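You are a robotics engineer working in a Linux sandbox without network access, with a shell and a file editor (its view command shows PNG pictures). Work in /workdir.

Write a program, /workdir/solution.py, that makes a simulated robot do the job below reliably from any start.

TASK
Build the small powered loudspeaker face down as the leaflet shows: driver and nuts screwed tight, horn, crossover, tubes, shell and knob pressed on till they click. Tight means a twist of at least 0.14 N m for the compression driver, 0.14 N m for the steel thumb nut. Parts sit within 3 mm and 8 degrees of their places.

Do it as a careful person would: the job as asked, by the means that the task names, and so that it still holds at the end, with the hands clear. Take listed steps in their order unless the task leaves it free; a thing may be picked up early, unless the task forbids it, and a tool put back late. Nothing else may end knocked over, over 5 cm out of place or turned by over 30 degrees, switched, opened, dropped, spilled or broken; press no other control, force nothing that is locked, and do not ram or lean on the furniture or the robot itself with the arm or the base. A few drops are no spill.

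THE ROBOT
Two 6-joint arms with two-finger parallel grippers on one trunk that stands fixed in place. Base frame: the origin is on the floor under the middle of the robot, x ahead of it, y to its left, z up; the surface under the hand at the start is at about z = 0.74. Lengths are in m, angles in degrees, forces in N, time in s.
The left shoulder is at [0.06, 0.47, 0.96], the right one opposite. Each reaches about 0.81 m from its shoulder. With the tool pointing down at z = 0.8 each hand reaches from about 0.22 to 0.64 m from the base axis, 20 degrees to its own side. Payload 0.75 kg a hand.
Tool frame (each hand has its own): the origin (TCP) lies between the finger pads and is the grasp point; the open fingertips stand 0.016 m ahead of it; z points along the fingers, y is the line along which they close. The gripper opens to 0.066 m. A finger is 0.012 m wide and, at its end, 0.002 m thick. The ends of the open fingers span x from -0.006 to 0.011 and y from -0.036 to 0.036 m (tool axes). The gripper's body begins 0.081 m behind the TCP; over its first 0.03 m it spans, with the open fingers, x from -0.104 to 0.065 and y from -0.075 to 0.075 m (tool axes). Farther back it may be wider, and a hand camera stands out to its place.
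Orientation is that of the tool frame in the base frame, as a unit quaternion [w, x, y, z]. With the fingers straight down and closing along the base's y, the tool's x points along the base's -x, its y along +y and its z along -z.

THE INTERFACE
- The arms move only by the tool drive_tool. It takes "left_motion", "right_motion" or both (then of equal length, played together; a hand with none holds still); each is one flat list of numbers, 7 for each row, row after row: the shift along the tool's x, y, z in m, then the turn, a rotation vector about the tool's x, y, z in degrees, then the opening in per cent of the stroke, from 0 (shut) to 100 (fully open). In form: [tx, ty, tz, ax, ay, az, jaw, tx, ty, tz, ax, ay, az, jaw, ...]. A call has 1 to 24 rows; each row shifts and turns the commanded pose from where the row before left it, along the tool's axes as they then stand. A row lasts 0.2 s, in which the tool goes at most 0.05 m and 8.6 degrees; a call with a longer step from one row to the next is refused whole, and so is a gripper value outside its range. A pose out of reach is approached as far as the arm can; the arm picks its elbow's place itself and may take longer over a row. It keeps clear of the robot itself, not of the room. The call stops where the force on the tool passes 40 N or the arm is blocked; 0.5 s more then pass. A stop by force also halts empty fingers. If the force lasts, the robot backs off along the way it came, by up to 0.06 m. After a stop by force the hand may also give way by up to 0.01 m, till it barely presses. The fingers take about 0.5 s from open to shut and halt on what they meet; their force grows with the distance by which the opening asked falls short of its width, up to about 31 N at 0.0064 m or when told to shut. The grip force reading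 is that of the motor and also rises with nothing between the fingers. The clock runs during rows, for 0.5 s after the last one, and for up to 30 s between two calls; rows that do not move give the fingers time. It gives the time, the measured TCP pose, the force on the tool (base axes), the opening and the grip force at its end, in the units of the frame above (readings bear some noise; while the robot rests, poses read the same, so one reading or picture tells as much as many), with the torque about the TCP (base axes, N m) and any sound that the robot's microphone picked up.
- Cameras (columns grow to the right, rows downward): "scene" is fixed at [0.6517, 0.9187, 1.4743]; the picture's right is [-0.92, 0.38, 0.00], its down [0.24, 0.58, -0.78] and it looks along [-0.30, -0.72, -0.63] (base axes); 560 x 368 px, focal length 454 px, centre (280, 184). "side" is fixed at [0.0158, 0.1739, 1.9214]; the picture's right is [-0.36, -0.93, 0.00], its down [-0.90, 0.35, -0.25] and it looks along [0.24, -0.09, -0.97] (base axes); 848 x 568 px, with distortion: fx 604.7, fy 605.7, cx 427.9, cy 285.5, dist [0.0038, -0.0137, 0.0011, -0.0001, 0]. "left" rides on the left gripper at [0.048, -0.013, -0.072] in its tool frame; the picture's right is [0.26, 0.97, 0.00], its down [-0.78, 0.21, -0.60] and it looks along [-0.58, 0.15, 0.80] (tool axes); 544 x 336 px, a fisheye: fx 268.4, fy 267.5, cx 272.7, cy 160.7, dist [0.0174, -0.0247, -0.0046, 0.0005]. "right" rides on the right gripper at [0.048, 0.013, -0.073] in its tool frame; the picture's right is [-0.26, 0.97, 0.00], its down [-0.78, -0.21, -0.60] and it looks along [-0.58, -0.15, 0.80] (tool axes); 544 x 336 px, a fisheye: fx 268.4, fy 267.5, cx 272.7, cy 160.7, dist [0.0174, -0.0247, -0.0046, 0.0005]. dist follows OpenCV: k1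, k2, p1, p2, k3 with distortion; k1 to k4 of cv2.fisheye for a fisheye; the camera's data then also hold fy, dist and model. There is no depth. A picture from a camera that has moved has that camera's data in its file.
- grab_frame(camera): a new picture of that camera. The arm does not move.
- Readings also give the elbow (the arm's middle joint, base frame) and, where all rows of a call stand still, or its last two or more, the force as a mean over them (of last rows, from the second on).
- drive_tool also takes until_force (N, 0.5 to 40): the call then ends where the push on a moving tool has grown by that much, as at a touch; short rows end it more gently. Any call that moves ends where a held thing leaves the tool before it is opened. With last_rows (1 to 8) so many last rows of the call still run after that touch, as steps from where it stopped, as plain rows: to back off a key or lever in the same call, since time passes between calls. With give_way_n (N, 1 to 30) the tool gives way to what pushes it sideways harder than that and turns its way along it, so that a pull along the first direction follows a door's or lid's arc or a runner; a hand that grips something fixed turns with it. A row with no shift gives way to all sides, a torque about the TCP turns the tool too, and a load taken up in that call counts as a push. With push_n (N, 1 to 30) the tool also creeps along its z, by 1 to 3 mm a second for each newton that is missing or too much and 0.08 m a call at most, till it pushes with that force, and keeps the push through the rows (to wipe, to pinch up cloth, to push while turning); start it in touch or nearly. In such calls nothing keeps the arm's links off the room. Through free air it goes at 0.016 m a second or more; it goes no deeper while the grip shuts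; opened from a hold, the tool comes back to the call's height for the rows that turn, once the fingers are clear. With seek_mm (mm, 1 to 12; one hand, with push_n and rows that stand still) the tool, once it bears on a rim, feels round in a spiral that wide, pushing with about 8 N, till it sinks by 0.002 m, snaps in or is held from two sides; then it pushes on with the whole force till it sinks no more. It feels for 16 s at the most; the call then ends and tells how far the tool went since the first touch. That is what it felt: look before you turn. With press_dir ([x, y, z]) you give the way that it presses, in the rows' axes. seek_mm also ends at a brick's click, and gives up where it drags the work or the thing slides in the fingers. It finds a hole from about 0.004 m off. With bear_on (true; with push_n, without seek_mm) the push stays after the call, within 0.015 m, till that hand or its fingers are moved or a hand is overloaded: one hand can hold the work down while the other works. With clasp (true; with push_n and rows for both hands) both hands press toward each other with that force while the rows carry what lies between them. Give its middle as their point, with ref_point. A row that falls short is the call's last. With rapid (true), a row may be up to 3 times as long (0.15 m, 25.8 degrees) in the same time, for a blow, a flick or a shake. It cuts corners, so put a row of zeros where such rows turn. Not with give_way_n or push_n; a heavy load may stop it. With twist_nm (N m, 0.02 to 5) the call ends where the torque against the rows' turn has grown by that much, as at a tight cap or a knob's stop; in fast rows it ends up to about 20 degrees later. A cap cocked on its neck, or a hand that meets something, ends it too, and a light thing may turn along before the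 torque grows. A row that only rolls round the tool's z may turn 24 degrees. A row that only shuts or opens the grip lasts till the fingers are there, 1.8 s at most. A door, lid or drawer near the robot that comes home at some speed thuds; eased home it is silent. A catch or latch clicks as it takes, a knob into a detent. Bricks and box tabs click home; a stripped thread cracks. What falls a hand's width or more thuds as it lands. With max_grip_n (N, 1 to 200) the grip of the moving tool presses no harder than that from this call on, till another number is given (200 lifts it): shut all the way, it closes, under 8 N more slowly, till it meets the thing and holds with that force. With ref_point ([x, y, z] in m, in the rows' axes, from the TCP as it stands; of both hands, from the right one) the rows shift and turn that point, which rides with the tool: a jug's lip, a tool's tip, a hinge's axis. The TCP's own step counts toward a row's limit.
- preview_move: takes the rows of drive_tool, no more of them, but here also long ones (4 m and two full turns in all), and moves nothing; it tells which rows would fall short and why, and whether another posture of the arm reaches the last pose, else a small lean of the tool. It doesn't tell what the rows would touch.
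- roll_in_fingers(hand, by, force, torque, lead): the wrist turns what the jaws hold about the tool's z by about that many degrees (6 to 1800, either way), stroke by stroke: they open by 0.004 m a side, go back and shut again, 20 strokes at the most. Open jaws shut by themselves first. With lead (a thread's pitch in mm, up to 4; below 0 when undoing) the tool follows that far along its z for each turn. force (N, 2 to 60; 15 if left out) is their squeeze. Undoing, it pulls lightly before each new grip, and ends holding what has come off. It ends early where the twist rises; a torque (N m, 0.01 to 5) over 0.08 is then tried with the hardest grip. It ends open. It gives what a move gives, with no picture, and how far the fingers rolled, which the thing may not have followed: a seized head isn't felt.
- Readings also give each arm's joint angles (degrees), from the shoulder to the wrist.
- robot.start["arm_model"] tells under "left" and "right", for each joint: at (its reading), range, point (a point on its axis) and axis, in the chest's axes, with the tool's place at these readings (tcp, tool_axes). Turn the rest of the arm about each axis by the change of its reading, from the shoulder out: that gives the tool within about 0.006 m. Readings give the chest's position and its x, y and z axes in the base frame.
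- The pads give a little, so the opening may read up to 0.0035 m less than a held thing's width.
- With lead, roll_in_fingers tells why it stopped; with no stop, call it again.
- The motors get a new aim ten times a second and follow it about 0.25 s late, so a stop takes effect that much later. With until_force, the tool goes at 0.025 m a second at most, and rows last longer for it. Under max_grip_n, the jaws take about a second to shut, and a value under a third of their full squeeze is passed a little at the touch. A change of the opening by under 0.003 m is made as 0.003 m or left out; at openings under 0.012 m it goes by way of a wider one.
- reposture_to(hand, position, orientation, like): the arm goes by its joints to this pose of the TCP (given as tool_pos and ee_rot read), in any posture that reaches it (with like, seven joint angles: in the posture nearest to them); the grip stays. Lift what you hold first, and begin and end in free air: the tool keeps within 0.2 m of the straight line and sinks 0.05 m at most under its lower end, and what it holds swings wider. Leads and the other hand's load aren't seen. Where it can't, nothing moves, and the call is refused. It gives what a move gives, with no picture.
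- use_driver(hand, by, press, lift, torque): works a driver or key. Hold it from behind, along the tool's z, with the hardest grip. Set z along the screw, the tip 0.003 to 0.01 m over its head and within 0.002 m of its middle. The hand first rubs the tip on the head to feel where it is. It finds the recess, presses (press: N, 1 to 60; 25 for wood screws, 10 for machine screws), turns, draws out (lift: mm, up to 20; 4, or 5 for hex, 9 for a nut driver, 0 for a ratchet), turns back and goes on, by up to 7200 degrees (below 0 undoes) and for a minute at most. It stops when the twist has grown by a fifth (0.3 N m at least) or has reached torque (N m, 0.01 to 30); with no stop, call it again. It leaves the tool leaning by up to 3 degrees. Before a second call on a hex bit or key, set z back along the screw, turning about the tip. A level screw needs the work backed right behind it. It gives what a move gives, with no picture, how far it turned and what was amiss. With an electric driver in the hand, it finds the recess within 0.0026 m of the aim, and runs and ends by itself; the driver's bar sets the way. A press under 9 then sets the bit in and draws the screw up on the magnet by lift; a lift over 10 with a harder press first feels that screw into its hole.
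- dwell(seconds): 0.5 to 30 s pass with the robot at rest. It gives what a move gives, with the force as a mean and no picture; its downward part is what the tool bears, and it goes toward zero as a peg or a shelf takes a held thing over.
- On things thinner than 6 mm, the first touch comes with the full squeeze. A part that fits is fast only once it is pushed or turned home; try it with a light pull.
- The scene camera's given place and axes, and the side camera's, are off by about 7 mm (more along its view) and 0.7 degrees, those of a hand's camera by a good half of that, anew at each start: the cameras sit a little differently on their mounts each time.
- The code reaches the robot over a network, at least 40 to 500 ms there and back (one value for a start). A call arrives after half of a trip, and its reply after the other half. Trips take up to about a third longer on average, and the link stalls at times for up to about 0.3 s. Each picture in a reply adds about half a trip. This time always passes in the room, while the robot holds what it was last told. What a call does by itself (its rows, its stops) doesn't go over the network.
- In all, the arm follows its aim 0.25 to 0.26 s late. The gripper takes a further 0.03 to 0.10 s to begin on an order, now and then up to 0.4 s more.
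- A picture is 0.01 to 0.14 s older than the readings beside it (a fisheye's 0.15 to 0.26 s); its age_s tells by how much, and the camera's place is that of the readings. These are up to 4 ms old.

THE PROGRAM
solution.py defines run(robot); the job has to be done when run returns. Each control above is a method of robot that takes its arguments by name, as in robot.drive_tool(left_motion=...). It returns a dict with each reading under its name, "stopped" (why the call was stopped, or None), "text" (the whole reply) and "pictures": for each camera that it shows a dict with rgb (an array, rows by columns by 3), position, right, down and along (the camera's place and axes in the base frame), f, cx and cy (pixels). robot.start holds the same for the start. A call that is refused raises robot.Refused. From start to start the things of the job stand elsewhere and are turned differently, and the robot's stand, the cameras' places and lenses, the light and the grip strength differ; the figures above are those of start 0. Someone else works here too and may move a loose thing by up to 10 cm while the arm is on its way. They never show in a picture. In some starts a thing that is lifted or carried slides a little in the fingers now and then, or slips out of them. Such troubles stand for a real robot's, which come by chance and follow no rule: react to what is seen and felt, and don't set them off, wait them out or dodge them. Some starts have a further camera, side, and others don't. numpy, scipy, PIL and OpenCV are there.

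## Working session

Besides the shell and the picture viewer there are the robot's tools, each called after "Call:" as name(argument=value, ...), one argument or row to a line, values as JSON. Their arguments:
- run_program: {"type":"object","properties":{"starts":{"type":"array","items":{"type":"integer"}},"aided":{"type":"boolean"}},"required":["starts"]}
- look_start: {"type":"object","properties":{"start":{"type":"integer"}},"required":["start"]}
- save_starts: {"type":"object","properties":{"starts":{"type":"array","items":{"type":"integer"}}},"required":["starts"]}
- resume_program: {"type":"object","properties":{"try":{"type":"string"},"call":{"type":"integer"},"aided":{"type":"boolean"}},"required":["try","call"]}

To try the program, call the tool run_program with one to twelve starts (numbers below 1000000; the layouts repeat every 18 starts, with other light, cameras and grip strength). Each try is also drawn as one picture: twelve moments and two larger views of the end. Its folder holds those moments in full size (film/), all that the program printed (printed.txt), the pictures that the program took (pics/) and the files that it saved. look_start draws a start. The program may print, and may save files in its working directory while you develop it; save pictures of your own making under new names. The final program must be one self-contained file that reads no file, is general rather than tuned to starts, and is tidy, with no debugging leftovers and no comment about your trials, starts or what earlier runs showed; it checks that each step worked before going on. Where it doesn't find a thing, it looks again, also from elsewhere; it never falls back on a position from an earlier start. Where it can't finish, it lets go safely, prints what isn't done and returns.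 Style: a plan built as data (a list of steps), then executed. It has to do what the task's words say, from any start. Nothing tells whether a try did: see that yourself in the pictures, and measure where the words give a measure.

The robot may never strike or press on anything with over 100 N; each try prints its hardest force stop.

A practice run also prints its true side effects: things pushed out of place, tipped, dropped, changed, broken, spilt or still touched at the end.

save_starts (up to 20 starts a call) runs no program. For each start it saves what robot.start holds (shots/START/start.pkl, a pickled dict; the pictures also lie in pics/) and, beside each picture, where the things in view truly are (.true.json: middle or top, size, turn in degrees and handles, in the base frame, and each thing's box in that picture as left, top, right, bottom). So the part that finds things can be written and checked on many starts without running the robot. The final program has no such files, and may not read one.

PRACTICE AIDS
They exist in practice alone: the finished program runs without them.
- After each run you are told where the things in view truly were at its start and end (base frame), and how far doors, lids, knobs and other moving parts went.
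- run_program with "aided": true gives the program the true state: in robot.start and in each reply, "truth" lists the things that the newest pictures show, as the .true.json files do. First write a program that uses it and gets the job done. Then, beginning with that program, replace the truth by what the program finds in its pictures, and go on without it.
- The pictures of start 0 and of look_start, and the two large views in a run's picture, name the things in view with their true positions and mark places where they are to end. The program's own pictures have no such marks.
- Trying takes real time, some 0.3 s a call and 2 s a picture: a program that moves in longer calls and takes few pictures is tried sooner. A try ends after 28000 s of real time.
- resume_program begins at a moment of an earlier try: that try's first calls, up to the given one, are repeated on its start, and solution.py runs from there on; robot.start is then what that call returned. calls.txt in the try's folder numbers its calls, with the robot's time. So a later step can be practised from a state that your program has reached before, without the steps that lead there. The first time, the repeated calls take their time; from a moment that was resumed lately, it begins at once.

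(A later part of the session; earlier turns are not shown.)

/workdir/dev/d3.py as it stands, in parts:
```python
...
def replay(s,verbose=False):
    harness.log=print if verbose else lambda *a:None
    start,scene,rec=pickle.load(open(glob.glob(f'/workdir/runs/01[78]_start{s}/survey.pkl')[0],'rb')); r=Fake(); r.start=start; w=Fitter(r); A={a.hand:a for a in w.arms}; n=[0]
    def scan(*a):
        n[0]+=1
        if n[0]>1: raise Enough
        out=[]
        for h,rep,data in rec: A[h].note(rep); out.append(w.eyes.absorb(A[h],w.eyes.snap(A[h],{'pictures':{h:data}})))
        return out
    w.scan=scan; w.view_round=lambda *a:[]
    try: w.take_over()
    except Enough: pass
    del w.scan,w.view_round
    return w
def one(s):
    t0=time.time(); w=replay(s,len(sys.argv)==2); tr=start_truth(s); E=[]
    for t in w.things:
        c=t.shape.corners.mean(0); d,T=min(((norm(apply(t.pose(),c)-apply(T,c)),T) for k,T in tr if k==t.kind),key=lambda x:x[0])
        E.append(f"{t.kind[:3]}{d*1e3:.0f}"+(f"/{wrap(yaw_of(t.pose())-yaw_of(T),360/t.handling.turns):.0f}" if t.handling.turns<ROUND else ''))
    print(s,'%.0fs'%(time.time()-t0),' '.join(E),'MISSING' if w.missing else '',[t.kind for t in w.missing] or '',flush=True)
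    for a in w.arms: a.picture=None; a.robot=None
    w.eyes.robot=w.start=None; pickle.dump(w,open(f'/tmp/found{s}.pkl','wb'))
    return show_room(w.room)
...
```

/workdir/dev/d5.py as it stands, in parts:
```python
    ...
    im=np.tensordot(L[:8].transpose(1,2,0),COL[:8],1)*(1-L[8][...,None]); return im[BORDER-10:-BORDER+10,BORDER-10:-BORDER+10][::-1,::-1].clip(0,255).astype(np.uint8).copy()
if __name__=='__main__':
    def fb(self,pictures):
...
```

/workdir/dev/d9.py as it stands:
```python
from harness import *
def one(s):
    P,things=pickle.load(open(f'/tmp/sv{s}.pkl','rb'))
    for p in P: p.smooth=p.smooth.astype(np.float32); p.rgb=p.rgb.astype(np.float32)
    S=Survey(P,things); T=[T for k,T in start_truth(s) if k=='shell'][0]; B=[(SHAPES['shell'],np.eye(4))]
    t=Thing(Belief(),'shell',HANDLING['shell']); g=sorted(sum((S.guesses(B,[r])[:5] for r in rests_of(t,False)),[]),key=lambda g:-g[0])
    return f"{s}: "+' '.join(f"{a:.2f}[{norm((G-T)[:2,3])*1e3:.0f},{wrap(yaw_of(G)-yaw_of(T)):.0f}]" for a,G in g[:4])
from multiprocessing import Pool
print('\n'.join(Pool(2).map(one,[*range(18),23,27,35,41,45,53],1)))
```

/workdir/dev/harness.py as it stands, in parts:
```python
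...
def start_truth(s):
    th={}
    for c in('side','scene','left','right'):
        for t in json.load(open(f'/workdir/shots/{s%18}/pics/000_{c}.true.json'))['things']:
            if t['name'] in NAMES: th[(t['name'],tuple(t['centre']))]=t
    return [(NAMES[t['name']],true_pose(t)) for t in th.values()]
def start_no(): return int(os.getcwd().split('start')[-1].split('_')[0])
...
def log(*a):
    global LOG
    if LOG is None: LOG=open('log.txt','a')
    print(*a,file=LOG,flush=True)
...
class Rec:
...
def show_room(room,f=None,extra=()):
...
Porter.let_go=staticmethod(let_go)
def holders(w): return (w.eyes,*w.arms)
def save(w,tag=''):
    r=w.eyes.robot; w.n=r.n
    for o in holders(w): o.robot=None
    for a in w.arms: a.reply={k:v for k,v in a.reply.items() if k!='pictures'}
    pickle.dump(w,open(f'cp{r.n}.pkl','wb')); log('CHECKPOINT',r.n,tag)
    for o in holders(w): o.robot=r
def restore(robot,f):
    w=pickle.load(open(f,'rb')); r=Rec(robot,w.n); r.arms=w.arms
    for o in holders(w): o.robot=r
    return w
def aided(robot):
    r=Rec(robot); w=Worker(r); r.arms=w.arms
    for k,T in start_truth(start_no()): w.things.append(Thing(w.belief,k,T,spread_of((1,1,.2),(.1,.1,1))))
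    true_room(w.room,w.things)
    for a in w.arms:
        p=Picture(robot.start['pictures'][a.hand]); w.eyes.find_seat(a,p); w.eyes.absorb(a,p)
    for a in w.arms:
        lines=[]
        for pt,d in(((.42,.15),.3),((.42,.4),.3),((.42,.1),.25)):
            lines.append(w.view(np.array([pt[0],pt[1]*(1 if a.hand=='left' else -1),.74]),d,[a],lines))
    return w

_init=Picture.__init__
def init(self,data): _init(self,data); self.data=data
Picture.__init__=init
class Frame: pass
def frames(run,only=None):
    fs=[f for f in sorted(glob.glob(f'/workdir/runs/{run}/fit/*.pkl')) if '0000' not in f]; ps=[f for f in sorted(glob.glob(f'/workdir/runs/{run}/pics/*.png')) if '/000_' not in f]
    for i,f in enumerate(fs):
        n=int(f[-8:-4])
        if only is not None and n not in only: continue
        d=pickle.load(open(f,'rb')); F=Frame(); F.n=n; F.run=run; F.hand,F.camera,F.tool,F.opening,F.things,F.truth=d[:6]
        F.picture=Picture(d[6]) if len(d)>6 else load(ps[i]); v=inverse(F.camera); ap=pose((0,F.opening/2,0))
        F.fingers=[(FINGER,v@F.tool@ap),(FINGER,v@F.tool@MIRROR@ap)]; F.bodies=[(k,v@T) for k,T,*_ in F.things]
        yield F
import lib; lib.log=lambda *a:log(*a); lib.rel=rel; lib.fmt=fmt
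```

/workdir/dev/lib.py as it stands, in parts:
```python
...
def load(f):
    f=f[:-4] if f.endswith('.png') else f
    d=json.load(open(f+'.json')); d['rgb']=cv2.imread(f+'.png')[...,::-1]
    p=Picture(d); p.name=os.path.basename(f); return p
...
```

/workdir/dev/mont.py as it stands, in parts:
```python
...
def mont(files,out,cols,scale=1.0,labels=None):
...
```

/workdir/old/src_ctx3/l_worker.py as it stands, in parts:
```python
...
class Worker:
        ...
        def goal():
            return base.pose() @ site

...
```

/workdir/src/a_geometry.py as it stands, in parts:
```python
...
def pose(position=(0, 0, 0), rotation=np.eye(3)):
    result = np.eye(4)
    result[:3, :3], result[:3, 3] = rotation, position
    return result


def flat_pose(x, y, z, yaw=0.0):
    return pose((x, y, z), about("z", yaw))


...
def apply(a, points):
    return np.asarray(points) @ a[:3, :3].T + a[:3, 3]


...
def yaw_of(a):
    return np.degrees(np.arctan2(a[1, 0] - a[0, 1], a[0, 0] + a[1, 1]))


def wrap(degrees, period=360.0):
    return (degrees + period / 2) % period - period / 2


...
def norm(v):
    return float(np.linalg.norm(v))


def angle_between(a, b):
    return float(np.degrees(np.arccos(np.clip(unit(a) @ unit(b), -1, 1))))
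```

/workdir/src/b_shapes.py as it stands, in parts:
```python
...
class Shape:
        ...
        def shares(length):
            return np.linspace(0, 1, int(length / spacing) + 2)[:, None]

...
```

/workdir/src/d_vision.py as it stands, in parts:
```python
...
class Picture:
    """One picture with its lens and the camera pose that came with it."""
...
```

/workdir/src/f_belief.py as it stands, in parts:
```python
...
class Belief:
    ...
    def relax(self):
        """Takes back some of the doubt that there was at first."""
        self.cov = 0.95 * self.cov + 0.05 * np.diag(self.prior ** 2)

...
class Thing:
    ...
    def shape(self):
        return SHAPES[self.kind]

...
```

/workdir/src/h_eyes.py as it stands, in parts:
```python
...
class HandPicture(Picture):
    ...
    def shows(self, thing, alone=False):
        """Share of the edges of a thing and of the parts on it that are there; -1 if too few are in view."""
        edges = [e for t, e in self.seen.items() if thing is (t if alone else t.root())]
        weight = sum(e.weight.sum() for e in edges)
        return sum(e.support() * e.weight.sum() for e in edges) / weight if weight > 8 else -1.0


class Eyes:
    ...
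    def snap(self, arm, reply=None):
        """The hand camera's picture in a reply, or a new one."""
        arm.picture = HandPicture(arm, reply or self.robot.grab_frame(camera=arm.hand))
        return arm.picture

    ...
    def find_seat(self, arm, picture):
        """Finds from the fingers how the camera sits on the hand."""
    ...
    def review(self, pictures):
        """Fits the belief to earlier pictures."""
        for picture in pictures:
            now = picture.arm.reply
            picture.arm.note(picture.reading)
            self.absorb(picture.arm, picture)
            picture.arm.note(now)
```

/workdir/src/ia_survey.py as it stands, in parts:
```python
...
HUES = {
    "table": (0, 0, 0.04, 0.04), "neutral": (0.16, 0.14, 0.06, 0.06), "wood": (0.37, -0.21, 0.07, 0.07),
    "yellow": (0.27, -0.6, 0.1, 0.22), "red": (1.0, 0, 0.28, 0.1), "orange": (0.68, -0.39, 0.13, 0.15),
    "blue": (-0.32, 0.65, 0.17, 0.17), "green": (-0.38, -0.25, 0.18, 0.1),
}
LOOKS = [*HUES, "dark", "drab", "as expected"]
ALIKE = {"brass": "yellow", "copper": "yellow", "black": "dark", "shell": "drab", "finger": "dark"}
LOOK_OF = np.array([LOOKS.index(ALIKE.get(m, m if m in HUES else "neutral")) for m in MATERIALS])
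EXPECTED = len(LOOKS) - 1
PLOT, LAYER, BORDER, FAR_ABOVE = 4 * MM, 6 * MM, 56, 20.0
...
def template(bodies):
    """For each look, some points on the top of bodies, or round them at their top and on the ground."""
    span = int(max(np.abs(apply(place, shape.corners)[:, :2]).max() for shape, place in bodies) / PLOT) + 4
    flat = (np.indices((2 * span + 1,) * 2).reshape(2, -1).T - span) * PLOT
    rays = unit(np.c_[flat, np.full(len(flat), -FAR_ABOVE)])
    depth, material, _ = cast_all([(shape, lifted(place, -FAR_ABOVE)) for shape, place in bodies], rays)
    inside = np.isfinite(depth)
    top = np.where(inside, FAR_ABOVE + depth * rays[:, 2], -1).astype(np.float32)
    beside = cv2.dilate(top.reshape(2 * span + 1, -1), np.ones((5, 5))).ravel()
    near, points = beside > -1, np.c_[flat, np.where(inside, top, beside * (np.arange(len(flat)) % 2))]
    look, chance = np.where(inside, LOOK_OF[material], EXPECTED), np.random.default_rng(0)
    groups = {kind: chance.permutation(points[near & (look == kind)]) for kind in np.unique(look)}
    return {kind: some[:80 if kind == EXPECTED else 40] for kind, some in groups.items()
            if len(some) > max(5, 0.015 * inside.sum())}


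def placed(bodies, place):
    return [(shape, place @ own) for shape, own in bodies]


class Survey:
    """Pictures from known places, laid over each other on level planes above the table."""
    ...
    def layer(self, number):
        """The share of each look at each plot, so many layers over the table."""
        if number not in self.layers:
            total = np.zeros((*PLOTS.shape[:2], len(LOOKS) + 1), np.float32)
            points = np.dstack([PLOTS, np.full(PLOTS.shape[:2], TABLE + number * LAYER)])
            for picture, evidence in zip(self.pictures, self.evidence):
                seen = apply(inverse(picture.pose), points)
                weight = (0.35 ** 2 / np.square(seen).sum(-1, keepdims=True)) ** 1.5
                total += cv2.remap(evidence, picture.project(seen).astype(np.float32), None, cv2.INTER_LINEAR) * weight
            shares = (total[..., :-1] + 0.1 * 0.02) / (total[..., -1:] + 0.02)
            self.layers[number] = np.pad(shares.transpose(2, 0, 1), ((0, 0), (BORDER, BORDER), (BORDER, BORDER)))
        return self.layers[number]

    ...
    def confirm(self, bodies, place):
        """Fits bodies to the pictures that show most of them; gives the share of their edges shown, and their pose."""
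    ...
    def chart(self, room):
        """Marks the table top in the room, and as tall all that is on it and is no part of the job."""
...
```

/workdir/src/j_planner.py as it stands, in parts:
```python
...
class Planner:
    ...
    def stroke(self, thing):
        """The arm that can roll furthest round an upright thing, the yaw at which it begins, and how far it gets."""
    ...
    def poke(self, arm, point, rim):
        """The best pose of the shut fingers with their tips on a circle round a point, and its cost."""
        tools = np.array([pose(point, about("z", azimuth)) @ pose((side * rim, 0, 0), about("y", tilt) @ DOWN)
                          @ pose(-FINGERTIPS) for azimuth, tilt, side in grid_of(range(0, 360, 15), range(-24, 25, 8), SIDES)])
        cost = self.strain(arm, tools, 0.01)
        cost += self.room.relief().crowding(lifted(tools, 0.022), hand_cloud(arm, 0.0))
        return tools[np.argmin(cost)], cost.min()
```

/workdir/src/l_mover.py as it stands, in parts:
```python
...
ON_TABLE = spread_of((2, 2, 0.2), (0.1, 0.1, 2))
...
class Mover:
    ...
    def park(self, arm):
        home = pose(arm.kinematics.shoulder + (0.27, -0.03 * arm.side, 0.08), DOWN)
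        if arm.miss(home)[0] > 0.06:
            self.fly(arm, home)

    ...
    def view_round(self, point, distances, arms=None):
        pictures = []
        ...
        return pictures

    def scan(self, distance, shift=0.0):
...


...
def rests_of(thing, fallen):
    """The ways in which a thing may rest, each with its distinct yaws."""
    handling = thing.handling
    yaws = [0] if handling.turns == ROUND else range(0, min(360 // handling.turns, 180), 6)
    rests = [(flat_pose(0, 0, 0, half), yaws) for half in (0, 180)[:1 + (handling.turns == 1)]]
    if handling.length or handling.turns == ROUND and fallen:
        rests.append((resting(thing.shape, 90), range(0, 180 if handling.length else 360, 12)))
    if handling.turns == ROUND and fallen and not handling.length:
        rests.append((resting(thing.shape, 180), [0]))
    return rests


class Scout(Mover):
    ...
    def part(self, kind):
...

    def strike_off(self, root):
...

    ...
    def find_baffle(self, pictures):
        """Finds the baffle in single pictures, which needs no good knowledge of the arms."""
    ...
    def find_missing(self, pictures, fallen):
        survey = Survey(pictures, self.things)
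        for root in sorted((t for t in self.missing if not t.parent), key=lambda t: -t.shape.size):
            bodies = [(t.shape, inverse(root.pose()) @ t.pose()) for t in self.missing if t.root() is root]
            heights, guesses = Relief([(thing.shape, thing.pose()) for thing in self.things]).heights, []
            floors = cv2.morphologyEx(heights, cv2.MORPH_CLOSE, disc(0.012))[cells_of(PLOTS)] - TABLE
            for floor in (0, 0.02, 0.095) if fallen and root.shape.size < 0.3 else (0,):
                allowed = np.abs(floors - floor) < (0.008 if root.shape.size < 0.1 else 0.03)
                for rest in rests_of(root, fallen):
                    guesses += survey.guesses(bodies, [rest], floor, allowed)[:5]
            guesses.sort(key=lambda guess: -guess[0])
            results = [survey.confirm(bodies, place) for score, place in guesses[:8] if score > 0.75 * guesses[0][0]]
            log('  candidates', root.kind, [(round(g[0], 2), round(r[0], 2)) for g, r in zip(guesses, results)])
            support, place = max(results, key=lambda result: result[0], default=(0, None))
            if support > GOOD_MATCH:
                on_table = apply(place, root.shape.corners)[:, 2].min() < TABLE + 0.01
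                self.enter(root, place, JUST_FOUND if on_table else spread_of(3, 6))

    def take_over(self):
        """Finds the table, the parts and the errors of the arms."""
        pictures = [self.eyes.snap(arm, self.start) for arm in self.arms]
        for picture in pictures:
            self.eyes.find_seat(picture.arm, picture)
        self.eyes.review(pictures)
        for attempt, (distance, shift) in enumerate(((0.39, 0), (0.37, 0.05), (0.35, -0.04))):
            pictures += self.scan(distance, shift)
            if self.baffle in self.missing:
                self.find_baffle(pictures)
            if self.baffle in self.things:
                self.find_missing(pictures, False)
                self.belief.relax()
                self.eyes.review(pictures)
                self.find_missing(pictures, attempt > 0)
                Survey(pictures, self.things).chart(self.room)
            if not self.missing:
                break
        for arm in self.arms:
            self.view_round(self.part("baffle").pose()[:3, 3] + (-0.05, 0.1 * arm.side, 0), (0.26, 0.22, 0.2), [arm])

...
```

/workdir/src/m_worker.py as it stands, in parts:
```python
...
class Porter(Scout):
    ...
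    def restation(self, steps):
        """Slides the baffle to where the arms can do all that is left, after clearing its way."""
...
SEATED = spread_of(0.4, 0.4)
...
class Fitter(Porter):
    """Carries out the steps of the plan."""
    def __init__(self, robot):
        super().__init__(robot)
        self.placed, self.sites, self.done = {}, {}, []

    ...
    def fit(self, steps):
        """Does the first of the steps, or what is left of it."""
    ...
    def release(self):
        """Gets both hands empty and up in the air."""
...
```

View /workdir/view/a.png

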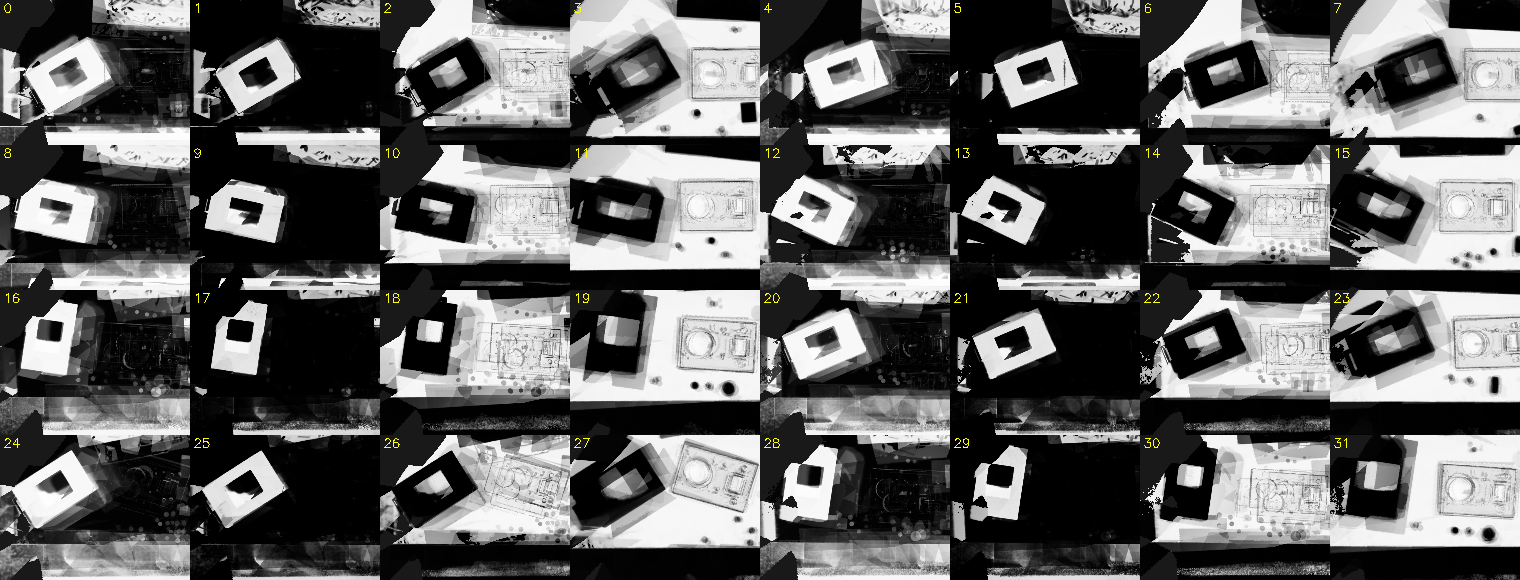

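```bash
cd /workdir/dev; python3 - <<'E'
p='/workdir/src/ia_survey.py'; s=open(p).read()
s=s.replace('LOOKS = [*HUES, "dark", "drab", "as expected"]','LOOKS = [*HUES, "dark", "drab", "as expected", "not drab"]')
s=s.replace("EXPECTED = len(LOOKS) - 1","DRAB, EXPECTED, NOT_DRAB = range(len(LOOKS) - 3, len(LOOKS))")
old=s[s.index("    near, points = beside"):s.index("def placed")]
new='''    tall = beside > 0.08
    points = np.c_[flat, np.where(inside, top, beside * tall)]
    look, chance = np.where(inside, LOOK_OF[material], np.where(tall, NOT_DRAB, EXPECTED)), np.random.default_rng(0)
    groups = {kind: chance.permutation(points[(beside > -1) & (look == kind)]) for kind in np.unique(look)}
    return {kind: some[:40 if kind < DRAB else 100] for kind, some in groups.items()
            if len(some) > max(5, inside.sum() * (0.015 if kind < DRAB else 0.1))}


'''
s=s.replace(old,new)
s=s.replace("or round them at their top and on the ground.","or round them: on the ground, or by their top if they are tall.")
s=s.replace("len(LOOKS) + 1), np.float32)","len(LOOKS)), np.float32)")
s=s.replace("""            shares = (total[..., :-1] + 0.1 * 0.02) / (total[..., -1:] + 0.02)
""","""            shares = (total + 0.1 * 0.02) / (total[..., -1:] + 0.02)
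            shares[..., DRAB] **= 4
            shares[..., NOT_DRAB] = 1 - shares[..., DRAB]
""")
open(p,'w').write(s)
E
time OMP_NUM_THREADS=1 python3 d9.py
```

```text
0: 0.51[5,0] 0.49[37,24] 0.43[69,24] 0.42[70,-6]
1: 0.57[8,4] 0.45[168,-62] 0.44[157,-68] 0.43[184,-80]
2: 0.66[6,0] 0.59[10,-6] 0.54[14,-6] 0.46[46,-18]
3: 0.73[7,2] 0.70[11,-4] 0.55[43,2] 0.48[333,170]
4: 0.55[1,7] 0.49[54,37] 0.46[61,-5] 0.45[102,55]
5: 0.75[6,-2] 0.51[192,94] 0.50[202,-92] 0.50[185,-92]
6: 0.49[2,1] 0.42[45,-17] 0.41[72,7] 0.40[147,1]
7: 0.78[2,1] 0.51[157,79] 0.50[90,37] 0.50[170,79]
8: 0.67[12,0] 0.65[28,6] 0.47[135,12] 0.44[153,-84]
9: 0.57[3,2] 0.55[27,8] 0.54[53,8] 0.54[73,14]
10: 0.74[11,-1] 0.49[213,89] 0.48[173,89] 0.48[198,89]
11: 0.76[5,2] 0.69[15,8] 0.54[52,2] 0.54[335,164]
12: 0.77[4,1] 0.65[23,13] 0.48[130,37] 0.47[337,157]
13: 0.75[4,-1] 0.54[69,23] 0.48[344,167] 0.48[333,161]
14: 0.70[5,-3] 0.49[179,-93] 0.48[185,-81] 0.44[58,39]
15: 0.62[3,-1] 0.42[182,53] 0.41[159,47] 0.40[3,-175]
16: 0.49[10,1] 0.48[20,13] 0.46[52,19] 0.41[125,-119]
17: 0.49[9,4] 0.46[53,22] 0.42[69,-92] 0.42[76,-128]
23: 0.76[6,-2] 0.52[203,-98] 0.52[182,-92] 0.50[210,-104]
27: 0.56[5,2] 0.54[53,8] 0.54[73,14] 0.53[27,8]
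35: 0.53[3,-2] 0.49[76,22] 0.42[50,-14] 0.41[164,-80]
41: 0.76[3,-2] 0.50[199,-92] 0.49[190,94] 0.49[222,-98]
45: 0.55[5,2] 0.51[45,8] 0.51[65,14] 0.51[89,20]
53: 0.58[7,-2] 0.52[39,16] 0.52[59,22] 0.42[160,-80]
real	0m23.872s
user	0m42.731s
sys	0m2.467s
```

```bash
cd /workdir/dev; sed -i 's/harness.log=print if verbose else lambda \*a:None/harness.log=print if verbose else lambda *a:print(s,*a) if a[1:2]==("shell",) and "cand" in a[0] else None/' d3.py; time OMP_NUM_THREADS=1 python3 d3.py | cut -c1-170
```

```text
1   candidates shell [(0.57, 0.74), (0.45, 0.02), (0.44, 0.01)]
1 23s baf5/0 she4/0 amp6/-1 woo5/-1 cro5/0 hor5/0 dri4 tub5 tub5 nut5 nut6 nut5 nut5 kno4  
0   candidates shell [(0.51, 0.69), (0.49, 0.15), (0.43, 0.02), (0.42, 0.28), (0.42, 0.51), (0.41, 0.61), (0.39, 0.08), (0.39, 0.1)]
0 25s baf4/0 she5/-0 amp4/-0 woo5/0 cro4/-0 hor4/-0 dri3 tub4 tub5 nut3 nut3 nut4 nut6 kno3  
2   candidates shell [(0.65, 0.82), (0.59, 0.81)]
2 22s baf6/1 she7/1 amp7/1 woo6/0 cro6/0 hor5/0 dri6 tub4 tub3 nut4 nut5 nut4 nut7 kno6  
3   candidates shell [(0.73, 0.64), (0.71, 0.64), (0.55, 0.64)]
3 23s baf5/-0 she1/-1 amp8/-0 woo6/-0 cro7/-1 hor6/-1 dri6 tub4 tub4 nut5 nut3 nut4 nut3 kno6  
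5   candidates shell [(0.75, 0.75)]
5 21s baf4/-0 she6/-1 amp5/-0 woo3/-1 cro3/1 hor4/0 dri3 tub2 tub3 nut3 nut2 nut4 nut3 kno3  
4   candidates shell [(0.55, 0.22), (0.49, 0.12), (0.45, 0.4), (0.45, 0.09), (0.44, 0.08)]
4   candidates shell [(0.56, 0.74), (0.49, 0.12), (0.45, 0.19), (0.45, 0.09), (0.44, 0.09)]
4 27s baf1/0 amp6/-5 woo1/0 cro1/0 hor0/0 dri1 tub1 tub1 nut2 nut2 nut2 nut2 kno2 she4/1  
6   candidates shell [(0.49, 0.73), (0.42, 0.03), (0.41, 0.16), (0.4, 0.18), (0.4, 0.12), (0.4, 0.56), (0.39, 0.02), (0.39, 0.07)]
6 24s baf2/-0 she3/-0 amp1/0 woo1/1 cro1/0 hor1/-0 dri0 tub2 tub1 nut4 nut3 nut4 nut3 kno4  
7   candidates shell [(0.78, 0.67)]
7 20s baf3/-1 she2/-0 amp3/-0 woo3/-1 cro3/-0 hor4/-0 dri4 tub2 tub3 nut1 nut2 nut2 nut1 kno3  
8   candidates shell [(0.67, 0.69), (0.65, 0.66)]
8 21s baf6/-0 she7/-1 amp8/-1 woo7/-1 cro7/-0 hor6/0 dri6 tub5 tub6 nut6 nut7 nut4 nut5 kno6  
9   candidates shell [(0.56, 0.14), (0.55, 0.06), (0.54, 0.56), (0.53, 0.24), (0.45, 0.58), (0.45, 0.02), (0.45, 0.03), (0.44, 0.19)]
9 24s baf5/-0 she7/-0 amp4/-1 woo4/-0 cro3/0 hor4/-0 dri4 tub4 tub3 nut3 nut135 kno3 nut7 nut7  
10   candidates shell [(0.73, 0.68), (0.6, 0.04)]
10 22s baf5/-0 she8/-0 amp2/-0 woo3/-0 cro2/-1 hor4/-1 dri4 tub9 tub14 nut8 nut10 nut10 nut8 kno9  
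11   candidates shell [(0.76, 0.65), (0.69, 0.61), (0.57, 0.02)]
11 24s baf0/0 she4/-1 amp1/-0 woo1/-0 cro2/0 hor1/-0 dri6 tub1 nut4 nut4 nut3 nut1 kno5 tub2  
12   candidates shell [(0.77, 0.76), (0.65, 0.22)]
12 23s baf3/0 she1/0 amp4/-0 woo3/-0 cro5/0 hor4/0 dri5 tub4 nut3 nut4 nut4 nut3 kno6 tub4  
13   candidates shell [(0.75, 0.68)]
13 22s baf3/-0 she1/0 amp8/-1 woo5/-0 cro4/-1 hor4/-1 dri3 tub6 tub2 nut2 nut2 nut1 nut2 kno4  
14   candidates shell [(0.7, 0.73)]
14 22s baf7/0 she7/0 amp7/-0 woo8/1 cro7/0 hor7/-1 dri7 tub7 tub7 nut7 nut7 nut7 nut8 kno8  
15   candidates shell [(0.62, 0.71)]
15 22s baf6/0 she7/-0 amp7/0 woo7/1 cro7/1 hor6/-0 dri9 tub7 tub5 nut6 nut5 nut5 nut6 kno5  
16   candidates shell [(0.5, 0.71), (0.47, 0.07), (0.41, 0.1), (0.41, 0.15), (0.4, 0.17), (0.4, 0.08), (0.39, 0.58), (0.39, 0.22)]
16 24s baf2/-0 she4/-1 amp3/0 woo2/-0 cro2/-1 hor2/0 dri2 tub1 tub1 nut3 nut2 nut3 nut2 kno2  
17   candidates shell [(0.49, 0.71), (0.47, 0.11), (0.42, 0.23), (0.42, 0.0), (0.41, 0.59), (0.41, 0.32), (0.41, 0.02), (0.4, 0.0)]
17 23s baf4/-0 she7/-0 amp2/0 woo3/0 cro2/1 hor2/1 dri1 tub1 tub2 nut4 nut4 nut1 nut3 kno3  
23   candidates shell [(0.74, 0.81)]
23 20s baf2/-0 she4/-0 amp2/0 woo2/-1 cro1/0 hor3/0 dri3 tub1 tub2 nut3 nut2 nut2 nut2 kno2  
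27   candidates shell [(0.56, 0.73), (0.54, 0.75), (0.54, 0.04), (0.53, 0.68), (0.51, 0.34), (0.45, 0.03), (0.43, 0.1), (0.43, 0.24)]
27 22s baf4/0 she4/-0 amp4/-0 woo4/0 cro4/0 hor4/-0 dri3 tub4 tub4 nut4 nut6 nut5 kno4 nut5  
35   candidates shell [(0.53, 0.81), (0.49, 0.08), (0.42, 0.16), (0.4, 0.01), (0.4, 0.02), (0.4, 0.66)]
35 23s baf2/-0 she5/-0 amp5/0 woo2/0 cro1/1 hor1/0 dri0 tub1 tub1 nut1 nut3 nut4 nut4 kno2  
41   candidates shell [(0.73, 0.76)]
41 21s baf2/-0 she4/-0 amp4/-0 woo2/-1 cro2/0 hor3/0 dri1 tub1 tub2 nut2 nut2 nut2 nut2 kno2  
45   candidates shell [(0.54, 0.8), (0.51, 0.47), (0.51, 0.06), (0.51, 0.04), (0.5, 0.8), (0.49, 0.31), (0.44, 0.03), (0.41, 0.24)]
45 24s baf2/0 she3/-0 amp2/-0 woo2/-0 cro2/0 hor1/-0 dri1 tub2 tub2 nut1 nut3 nut2 kno3 nut2  
53   candidates shell [(0.56, 0.74), (0.52, 0.04), (0.43, 0.01)]
53 23s baf5/0 she8/0 amp4/0 woo5/1 cro4/1 hor4/0 dri2 tub3 tub3 nut5 nut4 nut3 nut5 kno4  
real	4m34.983s
user	8m46.479s
sys	0m8.545s
```

```bash
cd /workdir/dev; python3 - <<'E'
p='/workdir/src/l_mover.py'; s=open(p).read()
s=s.replace("""    yaws = [0] if handling.turns == ROUND else range(0, min(360 // handling.turns, 180), 6)
    rests = [(flat_pose(0, 0, 0, half), yaws) for half in (0, 180)[:1 + (handling.turns == 1)]]
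""","""    rests = [(np.eye(4), [0] if handling.turns == ROUND else range(0, 360 // handling.turns, 5))]
""")
s=s.replace("""            support, place = max(results, key=lambda result: result[0], default=(0, None))
            if support > GOOD_MATCH:
""","""            support, place = max(results, key=lambda result: result[0], default=(0, None))
            if support > POOR_MATCH:
                twins = [place @ flat_pose(0, 0, 0, yaw) for yaw in (0, 180)[:1 + (root.handling.turns == 1)]]
                support, place = max((survey.confirm(bodies, twin) for twin in twins), key=lambda result: result[0])
                log('  again', round(support, 2))
            if support > GOOD_MATCH:
""")
old=s[s.index("    def take_over(self):"):]
new='''    def weed(self, pictures):
        """Strikes off the things that the pictures should show and do not."""
        for root in [thing for thing in self.things if not thing.parent]:
            shown = sorted(picture.shows(root) for picture in pictures if picture.shows(root) >= 0)
            if shown and np.mean(shown[-2:]) < 0.42:
                log('struck off', root.kind, shown)
                self.strike_off(root)

    def take_over(self):
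        """Finds the table, the parts and the errors of the arms."""
        pictures = [self.eyes.snap(arm, self.start) for arm in self.arms]
        for picture in pictures:
            self.eyes.find_seat(picture.arm, picture)
        self.eyes.review(pictures)
        for attempt, (distance, shift) in enumerate(((0.39, 0), (0.29, 0.02), (0.37, 0.05), (0.33, -0.04))):
            latest = self.scan(distance, shift)
            self.weed(latest)
            pictures += latest
            if self.baffle in self.missing:
                self.find_baffle(pictures)
            if self.baffle in self.things and self.missing:
                self.find_missing(pictures, False)
                self.belief.relax()
                self.eyes.review(pictures)
                self.find_missing(pictures, attempt > 1)
            if self.baffle in self.things:
                Survey(pictures, self.things).chart(self.room)
            if attempt and not self.missing:
                break
        for arm in self.arms:
            self.view_round(self.part("baffle").pose()[:3, 3] + (-0.05, 0.1 * arm.side, 0), (0.24, 0.2), [arm])

    def take_stock(self, point):
        """Looks round a point, and further off if that does not show all that has moved or is missing."""
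        pictures = self.view_round(point, (0.28, 0.24, 0.22))
        for distance, shift in ((0, 0), (0.33, 0), (0.27, 0.04)):
            if distance:
                pictures += self.scan(distance, shift)
            self.weed(pictures)
            if self.missing:
                known = list(self.things)
                self.find_missing(pictures, True)
                for thing in [thing for thing in self.things if thing not in known and not thing.parent]:
                    for picture in pictures:
                        picture.seen = {t: edges for t, edges in picture.seen.items() if t.root() is not thing}
                    pictures += self.view_round(thing.pose()[:3, 3], (0.22, 0.2))
            if not self.missing:
                return
'''
s=s.replace(old,new)
open(p,'w').write(s)
p='/workdir/src/m_worker.py'; s=open(p).read()
s=s.replace("self.placed, self.sites, self.done = {}, {}, []","self.placed, self.sites, self.done, self.clicks_before = {}, {}, [], 0")
open(p,'w').write(s)
E
cat > p4.py <<'E'
"""dry run of the planner on the surveyed layouts"""
from harness import *
import harness; harness.log=lambda *a:None
def load_found(s):
    w=pickle.load(open(f'/tmp/found{s}.pkl','rb')); tr=start_truth(s)
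    for t in w.things:
        i=min((i for i,(k,T) in enumerate(tr) if k==t.kind),key=lambda i:norm(tr[i][1][:3,3]-t.pose()[:3,3])); t.put(None,tr.pop(i)[1],ON_TABLE)
    return w
def dry(s):
    w=load_found(s); out=[]; ims=[]
    def tl(T): return '%.0f'%angle_between(-T[:3,2],UP)
    def carry(leg,tag=''):
        out.append(f"{tag}{leg.thing.kind[:3]}{leg.arm.hand[0].upper()}{tl(leg.thing.pose()@leg.twin@leg.grip)}/{tl(leg.goal@leg.grip)}{'' if leg.last else '>'}"); leg.thing.put(None,leg.goal,ON_TABLE); w.cur=leg.thing
    def seat(arm,step,site): w.cur.put(w.part(step.base),site,SEATED); w.placed[step]=w.cur; w.sites[step]=site; w.arms[0].clicks+=1
    def screw(step):
        a,y,sp=w.planner.stroke(w.placed[step]); out.append(f'({a and a.hand[0]}{sp:.0f})')
    nop=lambda *a:None
    w.carry,w.seat,w.drag,w.screw,w.inspect=carry,seat,lambda leg:carry(leg,'~'),screw,nop; t0=time.time()
    try:
        w.restation(PLAN); ims.append(show_room(w.room))
        for i,st in enumerate(PLAN):
            w.fit(PLAN[i:])
            if st.kind=='shell':
                out.append('poke'+'/'.join('%.0f'%min(w.planner.poke(a,apply(w.placed[st].pose(),np.array(p)*MM),0)[1] for a in w.arms) for p in st.click.points))
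    except Trouble as e: out.append('FAIL '+str(e)); ims=[show_room(w.room)]; del w.carry,w.seat,w.drag,w.screw,w.inspect; pickle.dump(w,open(f'/tmp/w{s}.pkl','wb'))
    print(s,'%.0fs'%(time.time()-t0),' '.join(out),flush=True); return ims
if __name__=='__main__':
    from multiprocessing import Pool
    mont(sum(Pool(2).map(dry,list(map(int,sys.argv[1:])) or range(18),1),[]),'/workdir/view/a.png',4,.6)
E
time OMP_NUM_THREADS=1 python3 p4.py
```

```text
0 21s horR0/0> nutR0/0> knoL0/0> ~bafL0/0 wooR24/24 nutL48/48> nutL0/0 (l330) nutL0/0 (l319) croR24/24 horR0/0 driR0/0 (r329) tubR2/2> tubR42/48 tubR42/48> tubR0/0 sheL0/0 poke0/0 ampR24/24 nutL8/8 (l320) nutR0/0 (r329) knoL8/8
1 23s nutL0/0> nutL16/16> ~bafL0/0 wooR24/24 nutL0/0 (l110) nutR16/16 (l319) croR8/8 horR0/0 driR0/0 (r319) ~tubR15/15 tubR10/10> tubR42/48 tubR42/48> tubR0/0 nutR0/0> sheL0/0 poke0/0 ampR16/16 nutL8/8 (l330) nutR8/8 (r319) knoR16/16
2 23s tubL6/6> nutR0/0> knoL0/0> ~bafL0/0 wooR32/32 nutL0/0 (l270) nutL0/0 (l159) croR16/16 horR0/0 driR0/0 (r329) tubL42/48 tubL2/2> tubL42/48> tubL8/8 sheL0/0 poke0/0 ~ampR16/16 ampR32/32 nutL0/0 (l330) nutR8/8 (r329) knoL8/8
3 28s tubL2/2> ~bafL0/0 wooR24/24 nutL0/0 (l320) nutL24/24 (l329) croR8/8 horR0/0 driR0/0 (r329) tubR2/2> tubR42/48> tubR16/16 tubL50/40 nutL0/0> sheL8/8 poke0/0 ampR8/8> ampR24/24 nutL0/0 (l319) nutR16/16 (r329) knoR16/16
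4 20s nutL0/0> nutL16/16> knoL0/0> ~bafL0/0 wooR40/40 nutL0/0 (l320) nutL8/8 (l330) croR24/24 horR16/16 driR16/16 (l329) tubR42/48> tubR24/24 tubR42/48 sheL0/0 poke0/0 ampR0/0> ampR40/40 nutL0/0 (l330) nutR16/16 (l329) knoL0/0
5 20s tubR2/2> nutL0/0> nutL0/0> nutL0/0> nutL0/0> ~bafL16/16 wooR32/32 nutL0/0 (l270) nutL8/8 (l329) croR16/16 horR8/8 driR8/8 (r319) tubR2/2> tubR42/48 tubR50/40 knoR0/0> sheL0/0 poke0/0 ~ampR40/40 ampR24/24> ampR32/32 nutL0/0 (l329) nutL24/24 (r319) knoR24/24
6 16s wooR16/16> horR0/0> tubR6/6> nutR24/24> knoR16/16> ~bafL8/8 wooR8/8 nutL0/0 (l330) nutL8/8 (l319) croR0/0 horR0/0 driR0/0 (r329) tubR42/48> tubR16/16 tubR50/40 sheL16/16 poke0/0 ampR8/8> ampR8/8 nutL0/0 (l329) nutR8/8 (r329) knoR16/16
7 18s wooR32/32> horR0/0> driR16/16> tubR10/10> tubR2/2> nutL8/8> nutL8/8> nutL8/8> ~bafL0/0 wooR32/32 nutL8/8 (l320) nutL8/8 (l329) croR8/8 horR0/0 driR0/0 (r319) tubR50/40 tubR42/48 knoR0/0> sheL0/0 poke0/0 ampR8/8> ampR24/24 nutL0/0 (l329) nutL24/24 (r319) knoR16/16
9 14s wooR24/24> horR0/0> driR16/16> nutL0/0> ~bafL0/0 wooR24/24 nutL40/40 (l320) nutL8/8 (l329) croR8/8 horR8/8 driR8/8 (r329) tubR42/48> tubR16/16 tubR50/40 sheL8/8 poke0/0 ~ampR24/24 ampR24/24 nutL0/0 (l329) nutR16/16 (r329) knoL24/24
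8 34s nutL0/0> ~bafL0/0 wooR24/24 nutL0/0 (l320) nutL8/8 (l319) croR8/8 horR0/0 driR0/0 (r319) tubR42/48 tubR42/48> tubR0/0 nutR0/0> knoL0/0> sheL0/0 poke0/0 ampR24/24 nutL8/8 (l319) nutR8/8 (r319) knoL16/16
11 35s nutL0/0> ~bafL0/0 wooR32/32 nutL0/0 (l320) nutL8/8 (l329) croR8/8 horR0/0 driR0/0 (r319) tubR2/2> tubR42/48 tubR2/2> tubR42/48 knoR0/0> sheL0/0 poke0/0 ampR24/24 nutL8/8 (l329) nutR8/8 (r319) knoR16/16
10 56s wooR0/0> driR16/16> nutL0/0> nutL0/0> ~bafL0/0 wooR24/24 nutL0/0 (l330) nutL8/8 (l329) croR8/8 horR0/0 driR0/0 (r329) tubR2/2> tubR42/48> tubR16/16 tubR42/48 nutR0/0> knoL0/0> sheL8/8 poke0/0 ampR16/16 nutL0/0 (l319) nutR0/0 (r329) knoL24/24
12 35s tubR2/2> nutL0/0> nutR8/8> nutL0/0> knoL8/8> ~bafL0/0 wooR32/32 nutL0/0 (l160) nutL0/0 (l329) croR16/16 horR0/0 driR0/0 (r329) tubR2/2> tubR42/48 tubR50/40> tubR0/0 nutL0/0> sheL0/0 poke0/0 ampR32/32 nutL8/8 (l330) nutR8/8 (r329) knoL0/0
14 21s tubR6/6> nutR0/0> nutL0/0> nutL0/0> knoR0/0> ~bafL8/8 wooR24/24 nutL16/16 (l330) nutL0/0 (l329) croR8/8 horR0/0 driR0/0 (r319) tubR2/2> tubR42/48> tubR16/16 tubR42/48 sheL0/0 poke0/0 ampR24/24 nutL8/8 (l320) nutR8/8 (r319) knoR16/16
13 66s wooR8/8> horR0/0> nutR0/0> knoR8/8> ~bafL0/0 wooR8/8 nutL0/0 (l330) nutR0/0 (r319) croR32/32 horR0/0 driR0/0 (r320) tubR2/2> tubR50/40 tubR2/2> tubR42/48> tubR0/0 nutR0/0> sheL8/8 poke0/0 ampR0/0 nutL16/16 (l329) nutR8/8 (r320) knoR0/0
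15 32s tubL2/2> nutL0/0> nutL0/0> ~bafL0/0 wooR32/32 nutL0/0 (l110) nutL0/0 (l329) croR8/8 horR0/0 driR0/0 (r329) tubL50/40 tubR42/48> tubR0/0 nutL0/0> knoR8/8> sheL0/0 poke0/0 ampR24/24 nutL8/8 (l320) nutR8/8 (r329) knoR16/16
16 21s tubL2/2> nutL24/24> nutL0/0> nutR0/0> ~bafL0/0 wooR32/32 nutL0/0 (l320) nutL0/0 (l159) croR8/8 horR0/0 driR0/0 (r319) tubL42/48> tubL24/24 tubR42/48> tubR0/0 sheL0/0 poke0/0 ampR24/24 nutL8/8 (l330) nutR8/8 (r329) knoR16/16
17 18s horR8/8> tubR42/48> nutL0/0> nutR0/0> nutL0/0> ~bafL0/0 wooR24/24 nutL0/0 (l330) nutL8/8 (l329) croR8/8 horR0/0 driR0/0 (r329) tubR2/2> tubR42/48 tubR0/0 sheL0/0 poke0/0 ampR24/24 nutL0/0 (l319) nutR8/8 (r319) knoR16/16
real	4m16.592s
user	8m9.698s
sys	0m2.376s
```

```bash
cd /workdir; python3 - <<'E'
p='/workdir/dev/harness.py'; s=open(p).read()
old=s[s.index("def holders(w)"):s.index("_init=Picture.__init__")]
new='''def holders(w): return (w.eyes,*w.arms)
def save(w,tag=''):
    r=w.eyes.robot; w.n=r.n; st=w.start; w.start=None
    for o in holders(w): o.robot=None
    pickle.dump(w,open(f'cp{r.n}.pkl','wb')); log('CHECKPOINT',r.n,tag)
    for o in holders(w): o.robot=r
    w.start=st
def restore(robot,f):
    w=pickle.load(open(f,'rb')); r=Rec(robot,w.n); r.arms=w.arms
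    for o in holders(w): o.robot=r
    return w
_persist=Fitter.persist
def persist(self,action,steps):
    save(self,action.__name__+' '+steps[0].name); return _persist(self,action,steps)
Fitter.persist=persist
def dev_run(robot,resume=None,until=None):
    """the whole job, or from a checkpoint; until = name of first step not to do"""
    import traceback
    try:
        if resume: w=restore(robot,resume)
        else:
            r=Rec(robot); w=Fitter(r); r.arms=w.arms; w.take_over(); tr=start_truth(start_no()); E=[]
            for t in w.things:
                c=t.shape.corners.mean(0); d,T=min(((norm(apply(t.pose(),c)-apply(T,c)),T) for k,T in tr if k==t.kind),key=lambda x:x[0])
                E.append(f"{t.kind[:3]}{d*1e3:.0f}"+(f"/{wrap(yaw_of(t.pose())-yaw_of(T),360/t.handling.turns):.0f}" if t.handling.turns<ROUND else ''))
            log('SURVEY',' '.join(E),[t.kind for t in w.missing]); show_room(w.room,'room.png')
        if until=='survey': return
        if not w.done and not w.placed: w.persist(w.restation,PLAN)
        for i,st in enumerate(PLAN):
            if st.name==until: break
            if st not in w.done: w.persist(w.fit,PLAN[i:])
        save(w,'end'); w.release()
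        for a in w.arms: w.park(a)
        log('FINISHED',w.arms[0].reply['clock'],w.arms[1].reply['clock']); print('finished')
    except Exception: log('CRASH',traceback.format_exc()); print('crash')

'''
s=s.replace(old,new)
open(p,'w').write(s)
E
cat > solution.py <<'E'
import os, sys
os.environ["OMP_NUM_THREADS"]=os.environ["OPENBLAS_NUM_THREADS"]="1"
sys.path.insert(0,'/workdir/dev')
from harness import *
def run(robot):
    dev_run(robot)
E
df -h /workdir | tail -1
```

```text
/dev/vda        252G  3.6G   78G   5% /
```

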